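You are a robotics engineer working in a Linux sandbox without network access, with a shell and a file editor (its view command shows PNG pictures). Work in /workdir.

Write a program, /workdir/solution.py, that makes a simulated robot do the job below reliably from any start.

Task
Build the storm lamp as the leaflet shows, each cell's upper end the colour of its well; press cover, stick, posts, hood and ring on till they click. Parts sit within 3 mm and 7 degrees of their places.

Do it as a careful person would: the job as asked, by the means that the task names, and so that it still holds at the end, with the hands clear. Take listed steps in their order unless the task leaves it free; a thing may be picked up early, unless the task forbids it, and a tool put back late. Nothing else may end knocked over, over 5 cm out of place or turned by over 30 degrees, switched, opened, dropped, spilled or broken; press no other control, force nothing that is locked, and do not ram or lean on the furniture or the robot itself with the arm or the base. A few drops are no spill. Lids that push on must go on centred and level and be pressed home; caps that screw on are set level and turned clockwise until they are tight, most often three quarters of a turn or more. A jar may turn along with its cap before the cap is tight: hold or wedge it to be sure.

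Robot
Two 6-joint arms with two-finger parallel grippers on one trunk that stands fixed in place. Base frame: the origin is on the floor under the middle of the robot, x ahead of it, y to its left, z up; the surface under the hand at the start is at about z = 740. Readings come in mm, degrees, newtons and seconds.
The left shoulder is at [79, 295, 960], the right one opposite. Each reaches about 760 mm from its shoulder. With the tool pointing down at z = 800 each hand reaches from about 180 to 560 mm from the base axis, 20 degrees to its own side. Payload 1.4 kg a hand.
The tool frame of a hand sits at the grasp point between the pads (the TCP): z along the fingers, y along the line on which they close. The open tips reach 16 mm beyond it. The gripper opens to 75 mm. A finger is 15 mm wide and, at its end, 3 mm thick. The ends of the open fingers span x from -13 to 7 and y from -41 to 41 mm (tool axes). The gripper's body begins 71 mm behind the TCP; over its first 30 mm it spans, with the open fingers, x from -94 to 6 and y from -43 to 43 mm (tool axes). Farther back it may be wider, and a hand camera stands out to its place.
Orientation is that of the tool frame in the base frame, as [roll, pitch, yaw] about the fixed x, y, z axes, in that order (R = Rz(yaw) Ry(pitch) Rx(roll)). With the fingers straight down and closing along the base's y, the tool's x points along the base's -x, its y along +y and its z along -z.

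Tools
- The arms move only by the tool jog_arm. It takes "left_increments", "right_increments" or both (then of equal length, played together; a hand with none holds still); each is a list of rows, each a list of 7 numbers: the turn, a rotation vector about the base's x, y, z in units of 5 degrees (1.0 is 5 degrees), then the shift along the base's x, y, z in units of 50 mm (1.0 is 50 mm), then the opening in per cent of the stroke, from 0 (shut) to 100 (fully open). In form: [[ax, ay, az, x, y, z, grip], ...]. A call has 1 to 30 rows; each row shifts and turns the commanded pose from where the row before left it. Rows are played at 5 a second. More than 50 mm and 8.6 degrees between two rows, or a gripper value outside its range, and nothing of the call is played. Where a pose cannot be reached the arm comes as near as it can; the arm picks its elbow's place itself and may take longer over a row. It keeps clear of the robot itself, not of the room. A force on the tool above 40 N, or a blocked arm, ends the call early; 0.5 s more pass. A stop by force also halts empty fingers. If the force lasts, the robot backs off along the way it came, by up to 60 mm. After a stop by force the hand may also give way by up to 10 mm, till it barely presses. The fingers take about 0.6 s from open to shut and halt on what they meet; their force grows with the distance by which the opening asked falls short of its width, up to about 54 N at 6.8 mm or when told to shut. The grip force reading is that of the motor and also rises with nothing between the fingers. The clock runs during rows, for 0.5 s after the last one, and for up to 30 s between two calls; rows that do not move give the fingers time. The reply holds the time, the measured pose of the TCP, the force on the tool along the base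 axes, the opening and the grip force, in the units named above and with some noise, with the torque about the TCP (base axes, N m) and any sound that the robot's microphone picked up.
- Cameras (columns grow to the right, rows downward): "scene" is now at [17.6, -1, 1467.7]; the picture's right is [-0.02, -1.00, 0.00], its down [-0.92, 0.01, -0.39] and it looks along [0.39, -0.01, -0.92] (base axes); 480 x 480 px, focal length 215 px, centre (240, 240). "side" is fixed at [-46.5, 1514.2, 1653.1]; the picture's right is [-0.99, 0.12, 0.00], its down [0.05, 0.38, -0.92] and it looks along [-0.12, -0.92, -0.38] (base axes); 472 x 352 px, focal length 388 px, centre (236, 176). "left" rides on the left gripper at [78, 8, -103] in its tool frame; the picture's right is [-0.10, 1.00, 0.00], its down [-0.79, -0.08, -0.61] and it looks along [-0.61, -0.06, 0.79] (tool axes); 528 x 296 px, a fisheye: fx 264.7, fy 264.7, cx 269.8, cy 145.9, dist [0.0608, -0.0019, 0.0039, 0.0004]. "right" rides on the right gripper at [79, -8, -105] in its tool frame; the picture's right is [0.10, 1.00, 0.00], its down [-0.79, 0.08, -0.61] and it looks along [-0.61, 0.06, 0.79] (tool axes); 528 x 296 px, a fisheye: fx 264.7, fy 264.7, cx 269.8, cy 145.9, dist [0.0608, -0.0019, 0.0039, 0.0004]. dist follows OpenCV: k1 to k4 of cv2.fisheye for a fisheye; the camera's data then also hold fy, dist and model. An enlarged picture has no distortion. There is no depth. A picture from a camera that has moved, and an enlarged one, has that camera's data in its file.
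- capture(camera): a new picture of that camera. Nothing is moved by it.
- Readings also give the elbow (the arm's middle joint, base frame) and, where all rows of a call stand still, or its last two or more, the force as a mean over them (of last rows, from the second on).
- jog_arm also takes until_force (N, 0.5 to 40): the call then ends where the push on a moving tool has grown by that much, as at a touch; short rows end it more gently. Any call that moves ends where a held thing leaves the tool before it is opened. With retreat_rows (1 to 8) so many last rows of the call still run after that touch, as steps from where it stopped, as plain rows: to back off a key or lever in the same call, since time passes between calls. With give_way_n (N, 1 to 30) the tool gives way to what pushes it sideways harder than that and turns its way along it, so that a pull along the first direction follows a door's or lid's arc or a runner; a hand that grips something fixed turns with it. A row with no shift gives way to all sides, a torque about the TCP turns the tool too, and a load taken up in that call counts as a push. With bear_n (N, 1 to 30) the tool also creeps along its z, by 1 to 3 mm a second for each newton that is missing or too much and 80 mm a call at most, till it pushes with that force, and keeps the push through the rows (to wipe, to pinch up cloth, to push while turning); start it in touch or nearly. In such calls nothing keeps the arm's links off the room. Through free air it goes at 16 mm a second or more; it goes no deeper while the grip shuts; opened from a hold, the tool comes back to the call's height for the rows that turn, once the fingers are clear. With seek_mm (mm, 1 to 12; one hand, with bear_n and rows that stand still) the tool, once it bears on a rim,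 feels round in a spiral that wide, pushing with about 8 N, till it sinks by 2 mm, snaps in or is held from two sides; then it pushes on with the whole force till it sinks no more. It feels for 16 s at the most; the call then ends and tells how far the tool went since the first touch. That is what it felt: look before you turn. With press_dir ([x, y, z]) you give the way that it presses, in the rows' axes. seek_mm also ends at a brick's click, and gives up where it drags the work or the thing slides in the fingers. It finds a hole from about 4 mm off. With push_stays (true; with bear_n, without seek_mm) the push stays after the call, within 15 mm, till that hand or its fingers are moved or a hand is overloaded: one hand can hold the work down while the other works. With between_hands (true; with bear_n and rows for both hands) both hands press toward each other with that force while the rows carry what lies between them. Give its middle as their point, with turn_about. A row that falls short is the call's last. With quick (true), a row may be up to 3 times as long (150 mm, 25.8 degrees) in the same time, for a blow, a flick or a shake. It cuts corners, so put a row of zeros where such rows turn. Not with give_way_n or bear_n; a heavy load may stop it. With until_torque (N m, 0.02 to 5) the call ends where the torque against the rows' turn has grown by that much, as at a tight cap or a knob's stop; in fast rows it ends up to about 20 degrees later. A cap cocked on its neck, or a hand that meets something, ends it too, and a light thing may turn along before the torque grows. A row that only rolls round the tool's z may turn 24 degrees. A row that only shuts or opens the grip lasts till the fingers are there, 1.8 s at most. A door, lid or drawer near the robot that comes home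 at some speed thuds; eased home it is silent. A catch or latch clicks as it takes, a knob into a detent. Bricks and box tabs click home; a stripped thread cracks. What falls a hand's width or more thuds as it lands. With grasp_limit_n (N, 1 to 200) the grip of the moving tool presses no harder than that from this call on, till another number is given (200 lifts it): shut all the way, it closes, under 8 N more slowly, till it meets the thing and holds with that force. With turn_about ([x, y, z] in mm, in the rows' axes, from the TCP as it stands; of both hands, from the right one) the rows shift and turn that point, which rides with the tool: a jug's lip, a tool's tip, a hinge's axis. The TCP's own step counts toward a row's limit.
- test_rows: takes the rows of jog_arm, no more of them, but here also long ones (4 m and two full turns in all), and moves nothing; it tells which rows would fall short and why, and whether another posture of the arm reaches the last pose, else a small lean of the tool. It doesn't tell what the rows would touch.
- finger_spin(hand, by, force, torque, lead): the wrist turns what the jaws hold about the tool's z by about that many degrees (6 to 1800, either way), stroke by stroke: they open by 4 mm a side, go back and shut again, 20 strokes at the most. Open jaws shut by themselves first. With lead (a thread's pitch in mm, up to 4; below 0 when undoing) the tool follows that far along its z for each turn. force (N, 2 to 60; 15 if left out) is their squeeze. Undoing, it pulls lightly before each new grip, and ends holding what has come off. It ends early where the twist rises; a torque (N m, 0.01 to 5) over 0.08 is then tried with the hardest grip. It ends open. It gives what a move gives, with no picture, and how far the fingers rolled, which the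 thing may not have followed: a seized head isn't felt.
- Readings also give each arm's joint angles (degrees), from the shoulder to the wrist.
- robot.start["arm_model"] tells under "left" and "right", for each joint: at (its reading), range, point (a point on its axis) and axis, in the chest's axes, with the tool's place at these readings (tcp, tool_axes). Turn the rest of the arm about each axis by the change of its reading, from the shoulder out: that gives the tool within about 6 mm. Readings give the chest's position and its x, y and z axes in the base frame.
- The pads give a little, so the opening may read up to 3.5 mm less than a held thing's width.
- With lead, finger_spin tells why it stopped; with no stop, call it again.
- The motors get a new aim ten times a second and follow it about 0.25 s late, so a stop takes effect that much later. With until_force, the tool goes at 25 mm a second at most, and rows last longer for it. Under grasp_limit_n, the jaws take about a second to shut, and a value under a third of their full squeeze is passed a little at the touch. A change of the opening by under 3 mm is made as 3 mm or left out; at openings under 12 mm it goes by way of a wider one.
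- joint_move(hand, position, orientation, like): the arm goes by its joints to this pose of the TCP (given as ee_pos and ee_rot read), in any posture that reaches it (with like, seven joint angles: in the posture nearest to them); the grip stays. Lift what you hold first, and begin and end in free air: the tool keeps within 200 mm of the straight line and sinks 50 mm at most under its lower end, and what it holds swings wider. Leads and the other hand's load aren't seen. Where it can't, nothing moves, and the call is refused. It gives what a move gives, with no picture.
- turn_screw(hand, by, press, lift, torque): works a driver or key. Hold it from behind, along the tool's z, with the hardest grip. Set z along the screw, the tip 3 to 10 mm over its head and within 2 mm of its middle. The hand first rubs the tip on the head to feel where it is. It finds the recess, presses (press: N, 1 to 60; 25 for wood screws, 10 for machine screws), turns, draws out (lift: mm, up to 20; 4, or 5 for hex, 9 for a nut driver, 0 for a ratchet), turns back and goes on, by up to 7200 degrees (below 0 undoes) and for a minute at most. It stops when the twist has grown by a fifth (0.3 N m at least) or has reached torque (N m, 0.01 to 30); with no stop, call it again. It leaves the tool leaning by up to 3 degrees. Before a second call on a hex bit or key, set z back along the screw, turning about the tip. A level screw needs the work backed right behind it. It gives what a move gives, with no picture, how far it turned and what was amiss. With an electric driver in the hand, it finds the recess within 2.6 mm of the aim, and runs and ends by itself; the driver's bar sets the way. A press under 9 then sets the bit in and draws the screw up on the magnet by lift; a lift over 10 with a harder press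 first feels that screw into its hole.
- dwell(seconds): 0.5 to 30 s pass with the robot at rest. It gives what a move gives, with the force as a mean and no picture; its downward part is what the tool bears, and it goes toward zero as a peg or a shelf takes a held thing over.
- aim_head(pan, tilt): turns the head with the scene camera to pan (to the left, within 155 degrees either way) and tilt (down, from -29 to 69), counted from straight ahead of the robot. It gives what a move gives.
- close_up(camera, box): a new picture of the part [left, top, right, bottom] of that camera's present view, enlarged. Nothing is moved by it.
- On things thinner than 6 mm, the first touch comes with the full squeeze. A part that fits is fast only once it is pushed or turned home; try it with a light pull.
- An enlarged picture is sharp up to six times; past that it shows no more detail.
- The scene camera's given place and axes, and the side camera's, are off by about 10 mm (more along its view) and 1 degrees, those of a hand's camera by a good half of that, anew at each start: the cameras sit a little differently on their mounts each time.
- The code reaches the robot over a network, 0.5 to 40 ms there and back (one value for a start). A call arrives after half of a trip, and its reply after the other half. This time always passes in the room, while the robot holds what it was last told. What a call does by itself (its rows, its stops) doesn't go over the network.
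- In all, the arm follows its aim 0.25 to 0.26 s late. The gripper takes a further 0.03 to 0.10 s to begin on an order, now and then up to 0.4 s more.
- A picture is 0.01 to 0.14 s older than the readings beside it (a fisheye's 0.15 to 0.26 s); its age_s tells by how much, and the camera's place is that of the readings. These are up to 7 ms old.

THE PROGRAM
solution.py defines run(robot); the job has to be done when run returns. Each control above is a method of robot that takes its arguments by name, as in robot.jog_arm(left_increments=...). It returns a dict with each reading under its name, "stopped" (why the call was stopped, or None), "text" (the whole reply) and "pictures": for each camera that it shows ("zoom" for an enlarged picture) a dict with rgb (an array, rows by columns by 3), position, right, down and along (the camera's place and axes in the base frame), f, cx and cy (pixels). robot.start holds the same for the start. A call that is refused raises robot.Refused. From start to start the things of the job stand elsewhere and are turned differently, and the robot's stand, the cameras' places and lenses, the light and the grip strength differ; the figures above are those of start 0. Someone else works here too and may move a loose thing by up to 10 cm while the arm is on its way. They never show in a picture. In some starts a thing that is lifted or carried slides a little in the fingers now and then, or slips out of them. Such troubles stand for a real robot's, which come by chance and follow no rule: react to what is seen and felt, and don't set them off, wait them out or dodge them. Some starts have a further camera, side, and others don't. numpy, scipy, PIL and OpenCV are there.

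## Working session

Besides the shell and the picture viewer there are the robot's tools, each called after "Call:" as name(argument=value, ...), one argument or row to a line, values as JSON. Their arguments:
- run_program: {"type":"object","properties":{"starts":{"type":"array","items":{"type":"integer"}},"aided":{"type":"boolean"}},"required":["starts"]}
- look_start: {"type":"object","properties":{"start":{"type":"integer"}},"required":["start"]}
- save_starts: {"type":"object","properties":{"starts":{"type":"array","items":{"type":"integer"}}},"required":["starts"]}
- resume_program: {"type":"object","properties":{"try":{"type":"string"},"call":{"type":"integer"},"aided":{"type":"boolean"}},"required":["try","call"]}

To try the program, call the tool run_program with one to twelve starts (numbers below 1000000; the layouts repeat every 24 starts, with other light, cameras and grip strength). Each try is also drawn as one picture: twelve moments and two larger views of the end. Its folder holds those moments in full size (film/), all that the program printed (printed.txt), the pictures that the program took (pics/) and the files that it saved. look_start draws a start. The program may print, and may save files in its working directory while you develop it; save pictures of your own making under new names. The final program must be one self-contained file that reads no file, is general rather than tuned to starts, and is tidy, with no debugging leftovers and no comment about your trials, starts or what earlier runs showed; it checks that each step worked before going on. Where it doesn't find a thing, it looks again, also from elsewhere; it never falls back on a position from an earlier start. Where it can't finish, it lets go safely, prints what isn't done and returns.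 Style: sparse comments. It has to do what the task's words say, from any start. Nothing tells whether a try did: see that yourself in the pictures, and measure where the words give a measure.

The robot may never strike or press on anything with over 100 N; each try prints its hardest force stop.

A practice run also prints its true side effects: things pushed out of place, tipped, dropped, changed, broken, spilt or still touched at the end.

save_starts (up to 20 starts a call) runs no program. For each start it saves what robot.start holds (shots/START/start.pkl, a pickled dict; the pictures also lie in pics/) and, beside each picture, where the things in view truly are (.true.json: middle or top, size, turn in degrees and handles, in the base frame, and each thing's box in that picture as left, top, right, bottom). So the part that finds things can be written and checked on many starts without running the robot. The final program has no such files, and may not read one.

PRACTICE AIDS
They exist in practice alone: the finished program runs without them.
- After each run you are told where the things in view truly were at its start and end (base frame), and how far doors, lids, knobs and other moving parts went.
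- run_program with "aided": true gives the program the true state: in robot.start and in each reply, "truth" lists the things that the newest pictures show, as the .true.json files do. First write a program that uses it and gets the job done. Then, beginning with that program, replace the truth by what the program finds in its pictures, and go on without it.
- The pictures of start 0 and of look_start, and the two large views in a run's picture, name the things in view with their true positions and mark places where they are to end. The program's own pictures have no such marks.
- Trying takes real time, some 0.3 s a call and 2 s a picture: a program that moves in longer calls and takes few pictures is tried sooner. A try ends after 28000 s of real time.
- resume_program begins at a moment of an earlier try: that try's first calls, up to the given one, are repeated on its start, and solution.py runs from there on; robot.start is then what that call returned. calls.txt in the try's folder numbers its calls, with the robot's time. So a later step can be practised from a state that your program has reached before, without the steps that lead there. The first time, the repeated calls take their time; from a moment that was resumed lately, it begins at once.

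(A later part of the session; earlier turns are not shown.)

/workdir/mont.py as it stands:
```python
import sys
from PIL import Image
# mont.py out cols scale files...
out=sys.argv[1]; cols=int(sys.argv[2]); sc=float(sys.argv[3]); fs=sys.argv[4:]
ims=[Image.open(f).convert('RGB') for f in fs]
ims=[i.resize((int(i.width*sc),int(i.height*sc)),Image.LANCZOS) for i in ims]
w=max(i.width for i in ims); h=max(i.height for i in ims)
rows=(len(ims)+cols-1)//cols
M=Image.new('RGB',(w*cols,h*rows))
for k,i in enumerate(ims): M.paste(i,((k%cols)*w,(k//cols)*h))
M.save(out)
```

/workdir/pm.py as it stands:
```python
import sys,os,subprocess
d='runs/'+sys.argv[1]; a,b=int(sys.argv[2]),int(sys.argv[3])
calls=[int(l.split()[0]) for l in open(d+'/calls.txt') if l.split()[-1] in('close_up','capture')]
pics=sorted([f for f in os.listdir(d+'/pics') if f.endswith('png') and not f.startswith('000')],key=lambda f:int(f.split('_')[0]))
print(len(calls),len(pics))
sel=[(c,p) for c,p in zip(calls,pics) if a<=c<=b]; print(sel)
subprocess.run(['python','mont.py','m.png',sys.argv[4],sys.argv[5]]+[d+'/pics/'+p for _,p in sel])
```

View /workdir/m1.png

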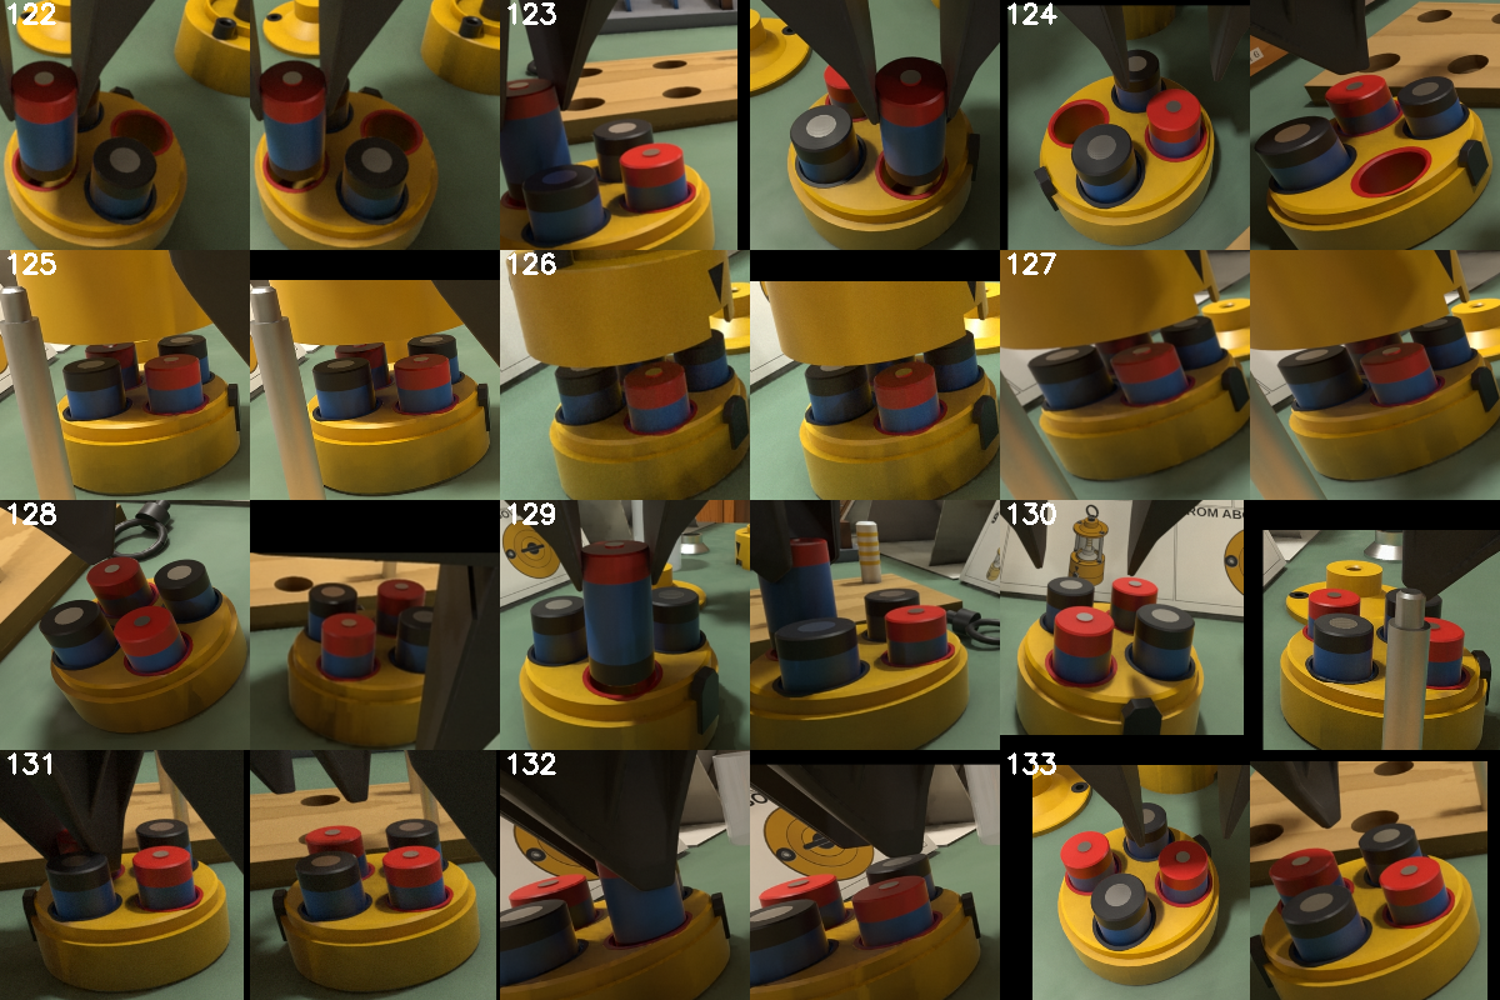

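View /workdir/m3.png

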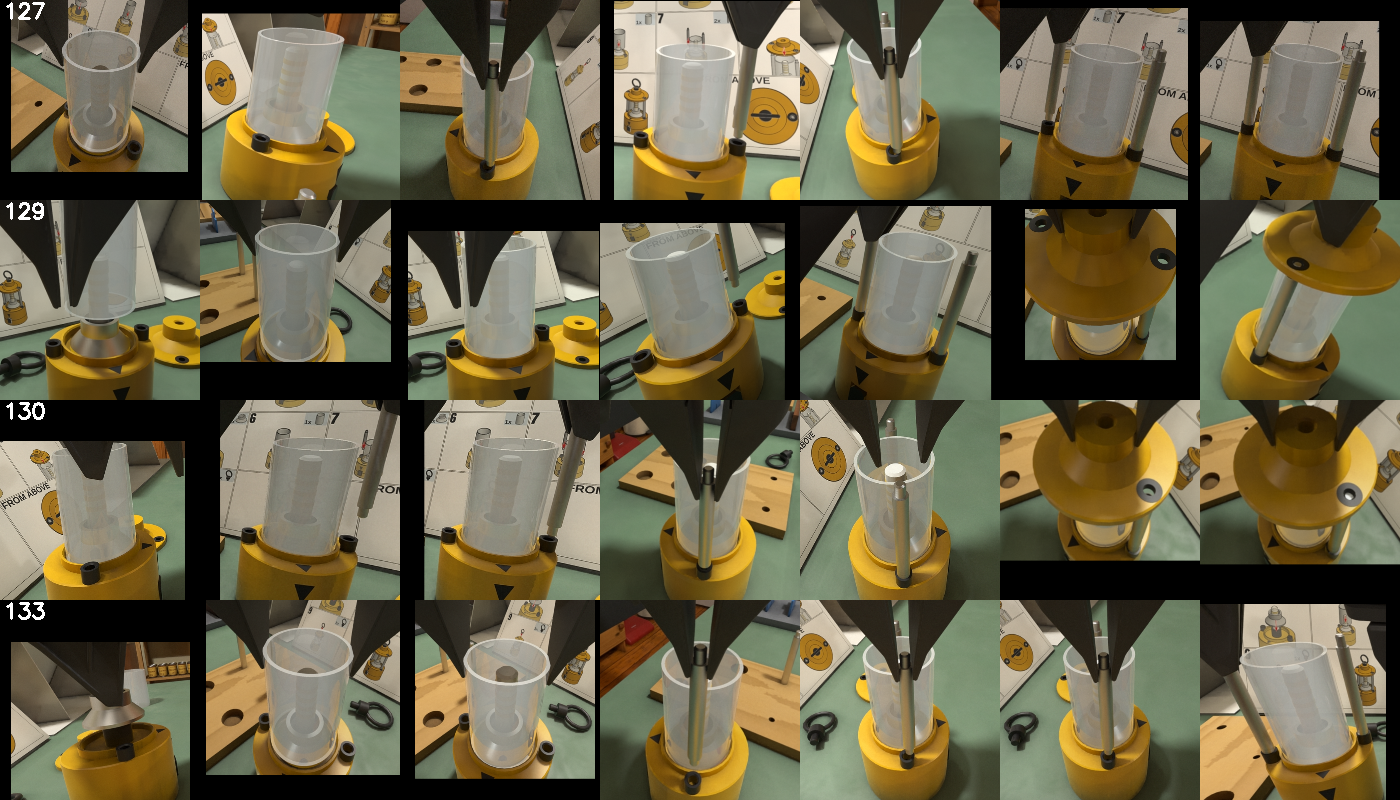

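```bash
cd /workdir && python pm.py 067_start122 196 228 10 0.28 | tail -1; cp m.png a1.png; python pm.py 067_start128 429 452 10 0.28 | tail -1; cp m.png a2.png; python pm.py 067_start130 239 262 10 0.28 | tail -1; cp m.png a3.png; python pm.py 067_start132 241 264 10 0.28 | tail -1; cp m.png a4.png; python mont.py m1.png 1 1 a1.png a2.png a3.png a4.png; python pm.py 067_start131 748 835 8 0.35 | tail -1; cp m.png m2.png; python pm.py 067_start133 687 839 10 0.28 | tail -1; cp m.png m3.png; rm a?.png
```

```text
[(196, '229_left.png'), (197, '230_zoom.png'), (200, '234_zoom.png'), (203, '237_zoom.png'), (211, '246_zoom.png'), (214, '249_zoom.png'), (217, '252_left.png'), (218, '253_zoom.png'), (220, '255_zoom.png'), (222, '257_zoom.png'), (226, '262_zoom.png')]
[(429, '473_right.png'), (430, '474_zoom.png'), (435, '479_zoom.png'), (438, '483_zoom.png'), (441, '486_right.png'), (442, '487_zoom.png'), (444, '489_zoom.png'), (446, '491_zoom.png'), (449, '494_zoom.png')]
[(239, '275_right.png'), (240, '276_zoom.png'), (245, '281_zoom.png'), (251, '287_right.png'), (252, '288_zoom.png'), (254, '291_zoom.png'), (256, '293_zoom.png'), (261, '298_zoom.png')]
[(241, '276_left.png'), (242, '277_zoom.png'), (247, '283_zoom.png'), (250, '286_zoom.png'), (253, '289_left.png'), (254, '290_zoom.png'), (257, '293_zoom.png'), (259, '295_zoom.png'), (262, '299_zoom.png')]
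[(748, '804_right.png'), (749, '805_zoom.png'), (752, '808_zoom.png'), (755, '811_zoom.png'), (758, '814_zoom.png'), (766, '823_zoom.png'), (767, '824_zoom.png'), (768, '825_zoom.png'), (770, '827_zoom.png'), (771, '828_zoom.png'), (773, '830_zoom.png'), (774, '831_zoom.png'), (776, '833_zoom.png'), (777, '834_zoom.png'), (779, '836_zoom.png'), (780, '837_zoom.png'), (782, '839_zoom.png'), (783, '840_zoom.png'), (790, '847_zoom.png'), (791, '848_zoom.png'), (794, '851_zoom.png'), (795, '852_zoom.png'), (798, '855_right.png'), (799, '856_zoom.png'), (801, '858_zoom.png'), (803, '860_zoom.png'), (812, '870_zoom.png'), (815, '873_zoom.png'), (818, '876_right.png'), (819, '877_zoom.png'), (822, '880_zoom.png'), (824, '882_zoom.png'), (830, '888_zoom.png'), (831, '889_zoom.png')]
[(687, '741_left.png'), (688, '742_zoom.png'), (690, '744_zoom.png'), (694, '748_zoom.png'), (700, '754_zoom.png'), (704, '758_zoom.png'), (707, '762_zoom.png'), (708, '763_zoom.png'), (709, '764_zoom.png'), (710, '765_zoom.png'), (711, '766_zoom.png'), (712, '767_zoom.png'), (717, '772_zoom.png'), (718, '773_zoom.png'), (720, '775_zoom.png'), (721, '776_zoom.png'), (735, '790_zoom.png'), (736, '791_zoom.png'), (737, '792_zoom.png'), (738, '793_zoom.png'), (739, '794_zoom.png'), (741, '796_zoom.png'), (742, '797_zoom.png'), (744, '800_zoom.png'), (745, '801_zoom.png'), (749, '805_zoom.png'), (750, '806_zoom.png'), (756, '812_zoom.png'), (757, '813_zoom.png'), (764, '820_zoom.png'), (765, '821_zoom.png'), (768, '824_zoom.png'), (769, '825_zoom.png'), (771, '827_zoom.png'), (772, '828_zoom.png'), (778, '834_zoom.png'), (779, '835_zoom.png'), (782, '838_zoom.png'), (783, '839_zoom.png'), (785, '841_zoom.png'), (786, '842_zoom.png'), (789, '845_zoom.png'), (790, '846_zoom.png'), (792, '848_zoom.png'), (793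, '849_zoom.png'), (799, '856_zoom.png'), (800, '857_zoom.png'), (806, '863_zoom.png'), (807, '864_zoom.png'), (813, '870_zoom.png'), (814, '871_zoom.png'), (818, '875_zoom.png'), (819, '876_zoom.png'), (822, '879_zoom.png'), (823, '880_zoom.png'), (829, '886_zoom.png'), (830, '887_zoom.png'), (833, '890_zoom.png'), (834, '891_zoom.png')]
```

View /workdir/m1.png

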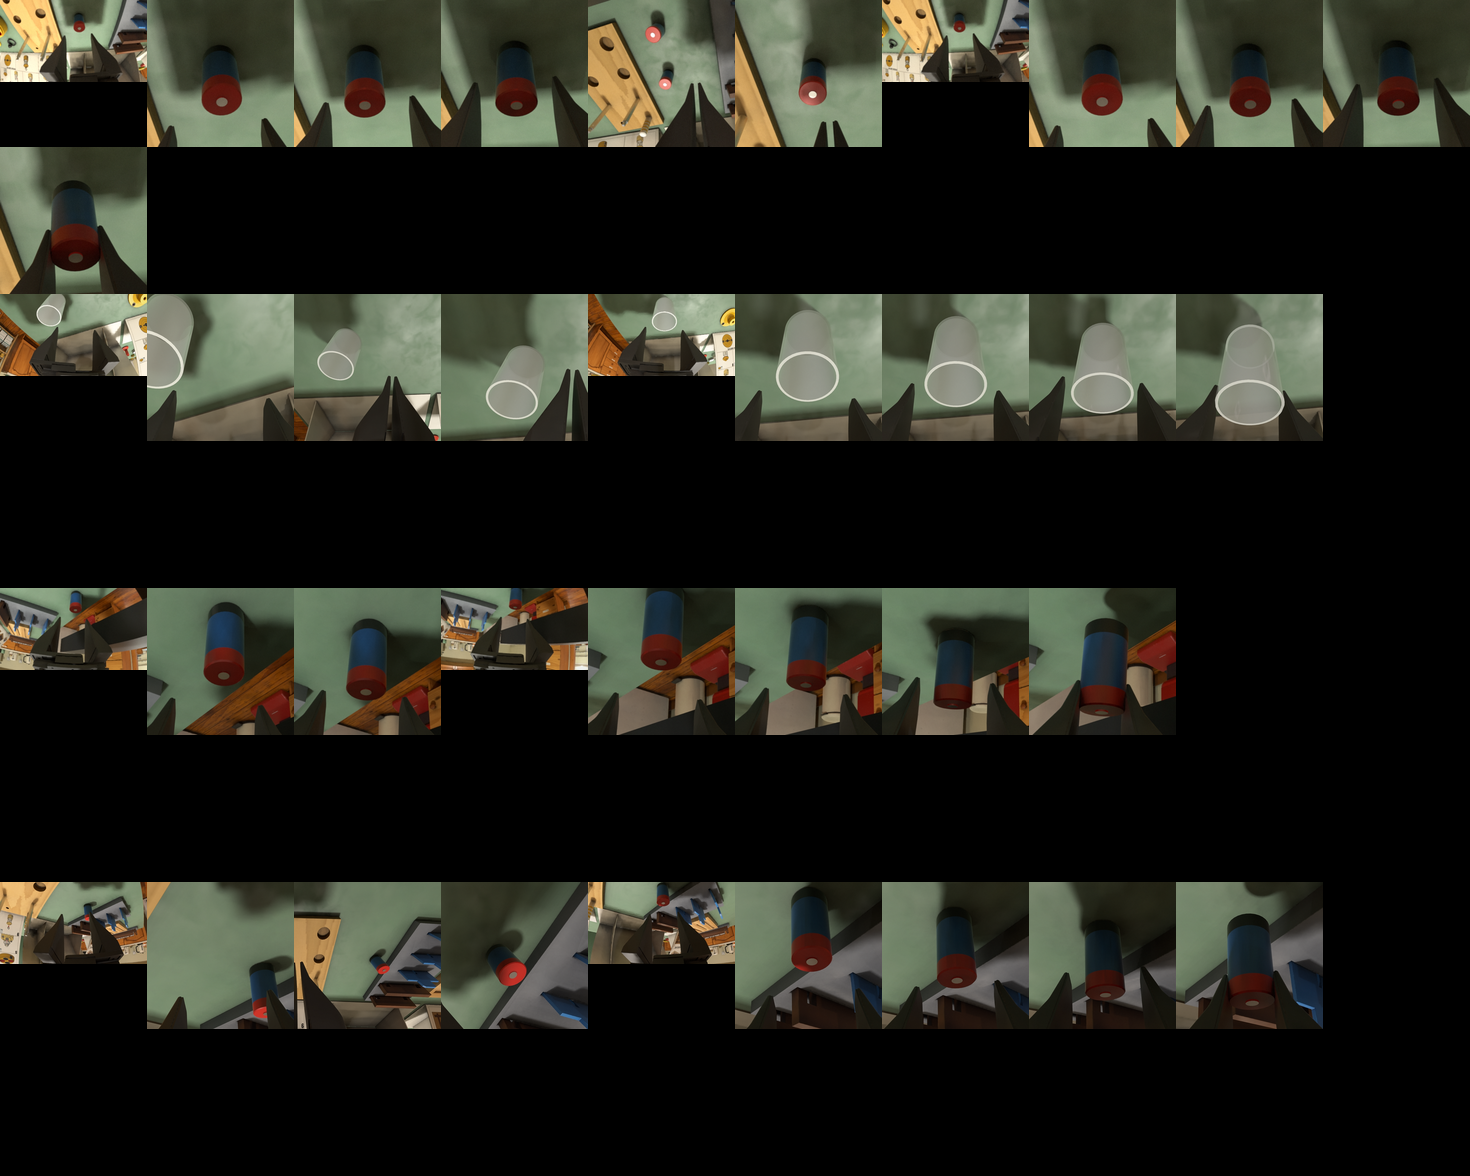

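View /workdir/m2.png

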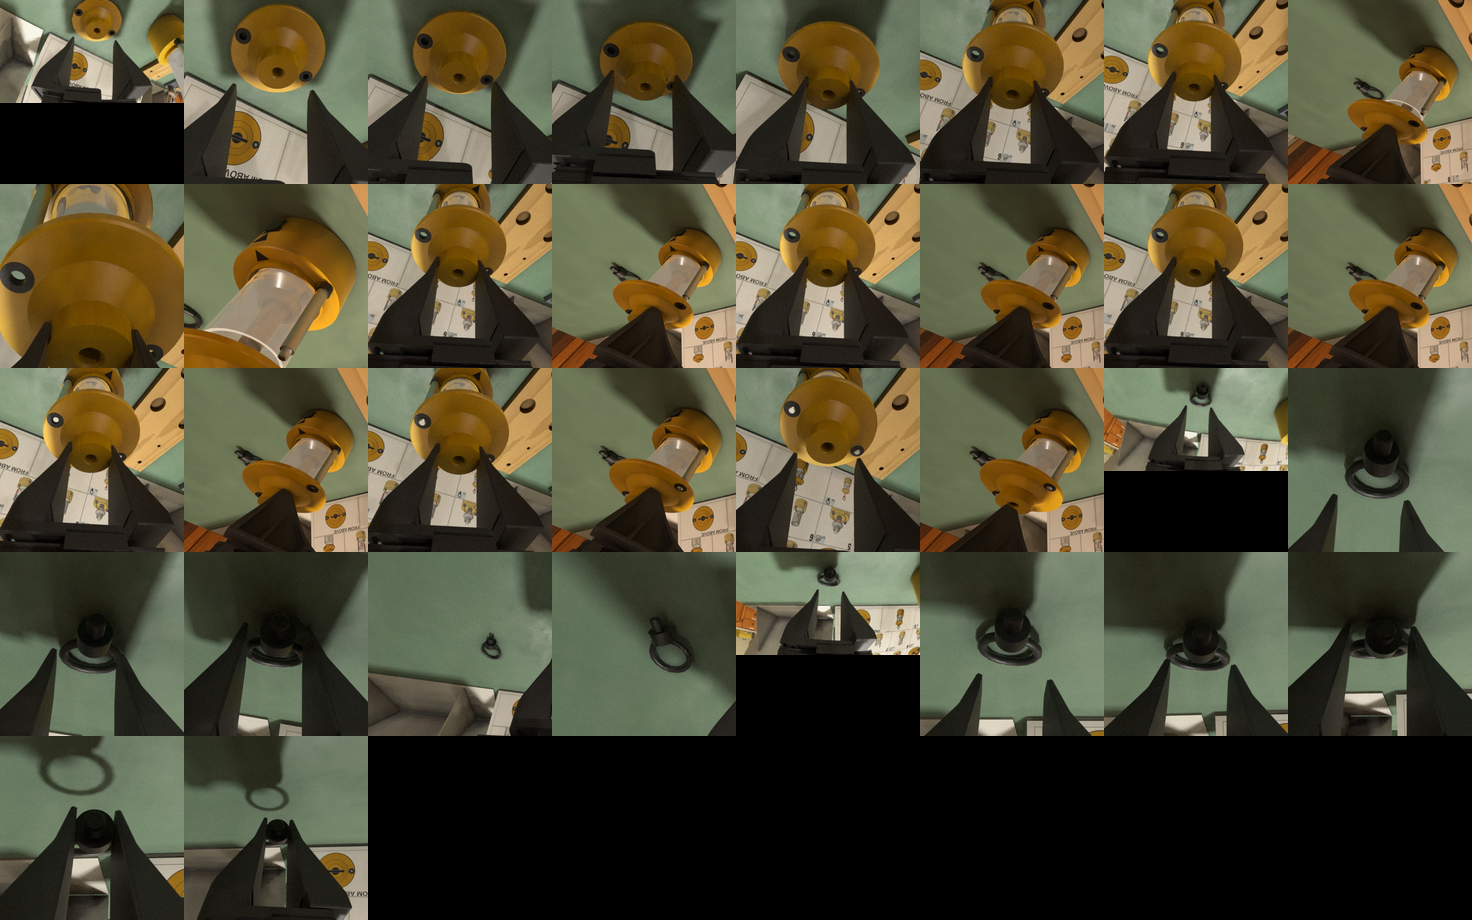

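View /workdir/m3.png

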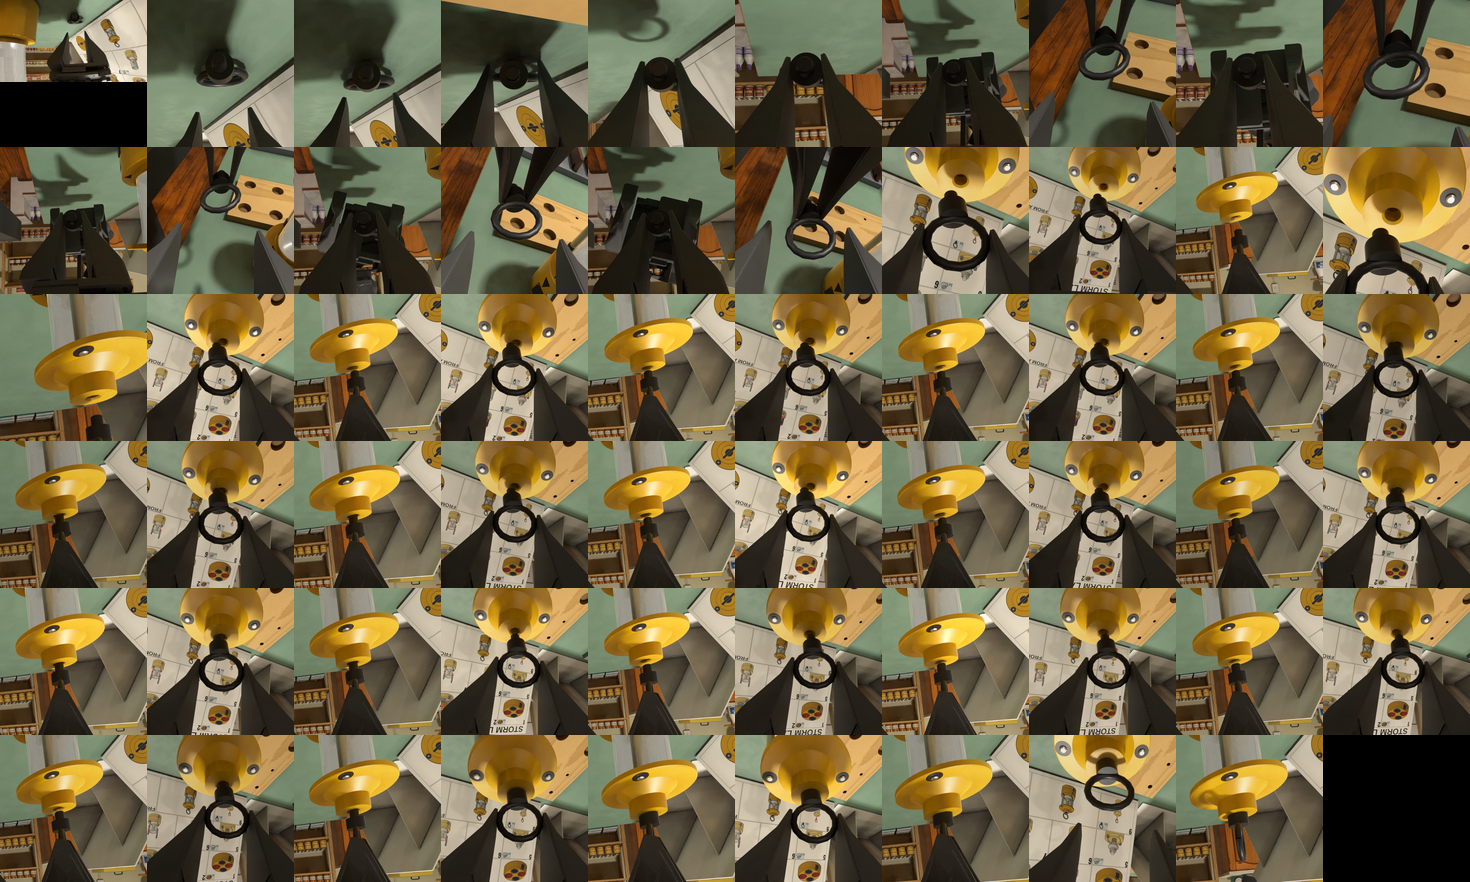

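```bash
cd /workdir && cmp solution.py final_g.py && cmp solution.py runs/067_start133/solution.py && echo "identical to the tried file"; python -m py_compile solution.py && echo compiles; grep -n "\.say(\|\.note(\|\.mind(\|\.mark(\|open(\|pickle\|truth\|/workdir\|sleep" solution.py; grep -n "print(" solution.py; grep -n "#" solution.py | cut -c1-150
```

```text
identical to the tried file
compiles
2373:        print("The lamp is built.")
2375:        print("Not done: %s. Not fitted: %s." % (trouble, ", ".join(part.kind for part, _ in job.todo) or "all parts"))
33:# ---------------------------------------------------------------- poses
106:# ---------------------------------------------------------------- shapes
233:# ---------------------------------------------------------------- the parts (mm, z from the foot)
237:# The board's holes: x, y, radius and the height of the floor.
333:# Parts on their side: the tilt, the height of the middle, the width at the grip and its place along the part.
339:# Rough bulk for keeping clear: x, y, half length, half width, radius, from z, to z.
355:# Width at the grip, height of the fingertips on the part, squeeze (N).
360:# What takes each part and the height of its seat on that. Then heights over the seat: where
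361:# the part enters, where it comes to rest unpressed, and from where it comes straight down.
383:# ---------------------------------------------------------------- pictures
556:    # Blur and glare widen or narrow a contour, so its width says little about depth.
590:# ---------------------------------------------------------------- what is where
675:# ---------------------------------------------------------------- arms
947:# ---------------------------------------------------------------- keeping clear
949:# Balls that cover a finger (z, thickness, the x of each), the gripper and the links (link, x, z, radius).
957:# Balls round a hand that the robot itself keeps off its body.
1190:# ---------------------------------------------------------------- looking
1329:# ---------------------------------------------------------------- finding the parts
1669:# ---------------------------------------------------------------- handling
2037:# ---------------------------------------------------------------- the lamp
```

```bash
cd /workdir && cmp solution.py final_g.py && echo same_as_final_g && python3 -m py_compile solution.py && echo compiles && wc -l solution.py && ls runs | tail -3 && ls runs/067 | head -20; for f in $(find runs/067 -name 'solution*.py' | head -2); do cmp $f solution.py && echo "same as $f"; done; grep -nE "open\(|pickle|imwrite|\.save\(|truth|np\.load" solution.py | head
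```

```text
same_as_final_g
compiles
2376 solution.py
067_start131
067_start132
067_start133ls: cannot access 'runs/067': No such file or directory
find: ‘runs/067’: No such file or directory
```

```bash
cd /workdir && ls -d runs/067_* && ls runs/067_start133 && for d in runs/067_*; do echo "$d: $(tail -n 1 $d/printed.txt)"; done; ls -l --time-style=full-iso solution.py; ls -ld --time-style=full-iso runs/067_start122
```

```text
runs/067_start122
runs/067_start123
runs/067_start124
runs/067_start125
runs/067_start126
runs/067_start127
runs/067_start128
runs/067_start129
runs/067_start130
runs/067_start131
runs/067_start132
runs/067_start133
calls.txt
film
film.png
pics
printed.txt
solution.py
runs/067_start122: The lamp is built.
runs/067_start123: The lamp is built.
runs/067_start124: The lamp is built.
runs/067_start125: The lamp is built.
runs/067_start126: The lamp is built.
runs/067_start127: The lamp is built.
runs/067_start128: The lamp is built.
runs/067_start129: The lamp is built.
runs/067_start130: The lamp is built.
runs/067_start131: The lamp is built.
runs/067_start132: The lamp is built.
runs/067_start133: The lamp is built.
-rw-r--r-- 1 agent agent 118894 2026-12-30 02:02:47.092089893 +0000 solution.py
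drwxr-xr-x 4 agent agent 4096 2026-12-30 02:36:44.575027438 +0000 runs/067_start122
```

```bash
cd /workdir && for d in runs/067_*; do cmp -s $d/solution.py solution.py && echo "$d identical" || echo "$d DIFFERS"; done
```

```text
runs/067_start122 identical
runs/067_start123 identical
runs/067_start124 identical
runs/067_start125 identical
runs/067_start126 identical
runs/067_start127 identical
runs/067_start128 identical
runs/067_start129 identical
runs/067_start130 identical
runs/067_start131 identical
runs/067_start132 identical
runs/067_start133 identical
```

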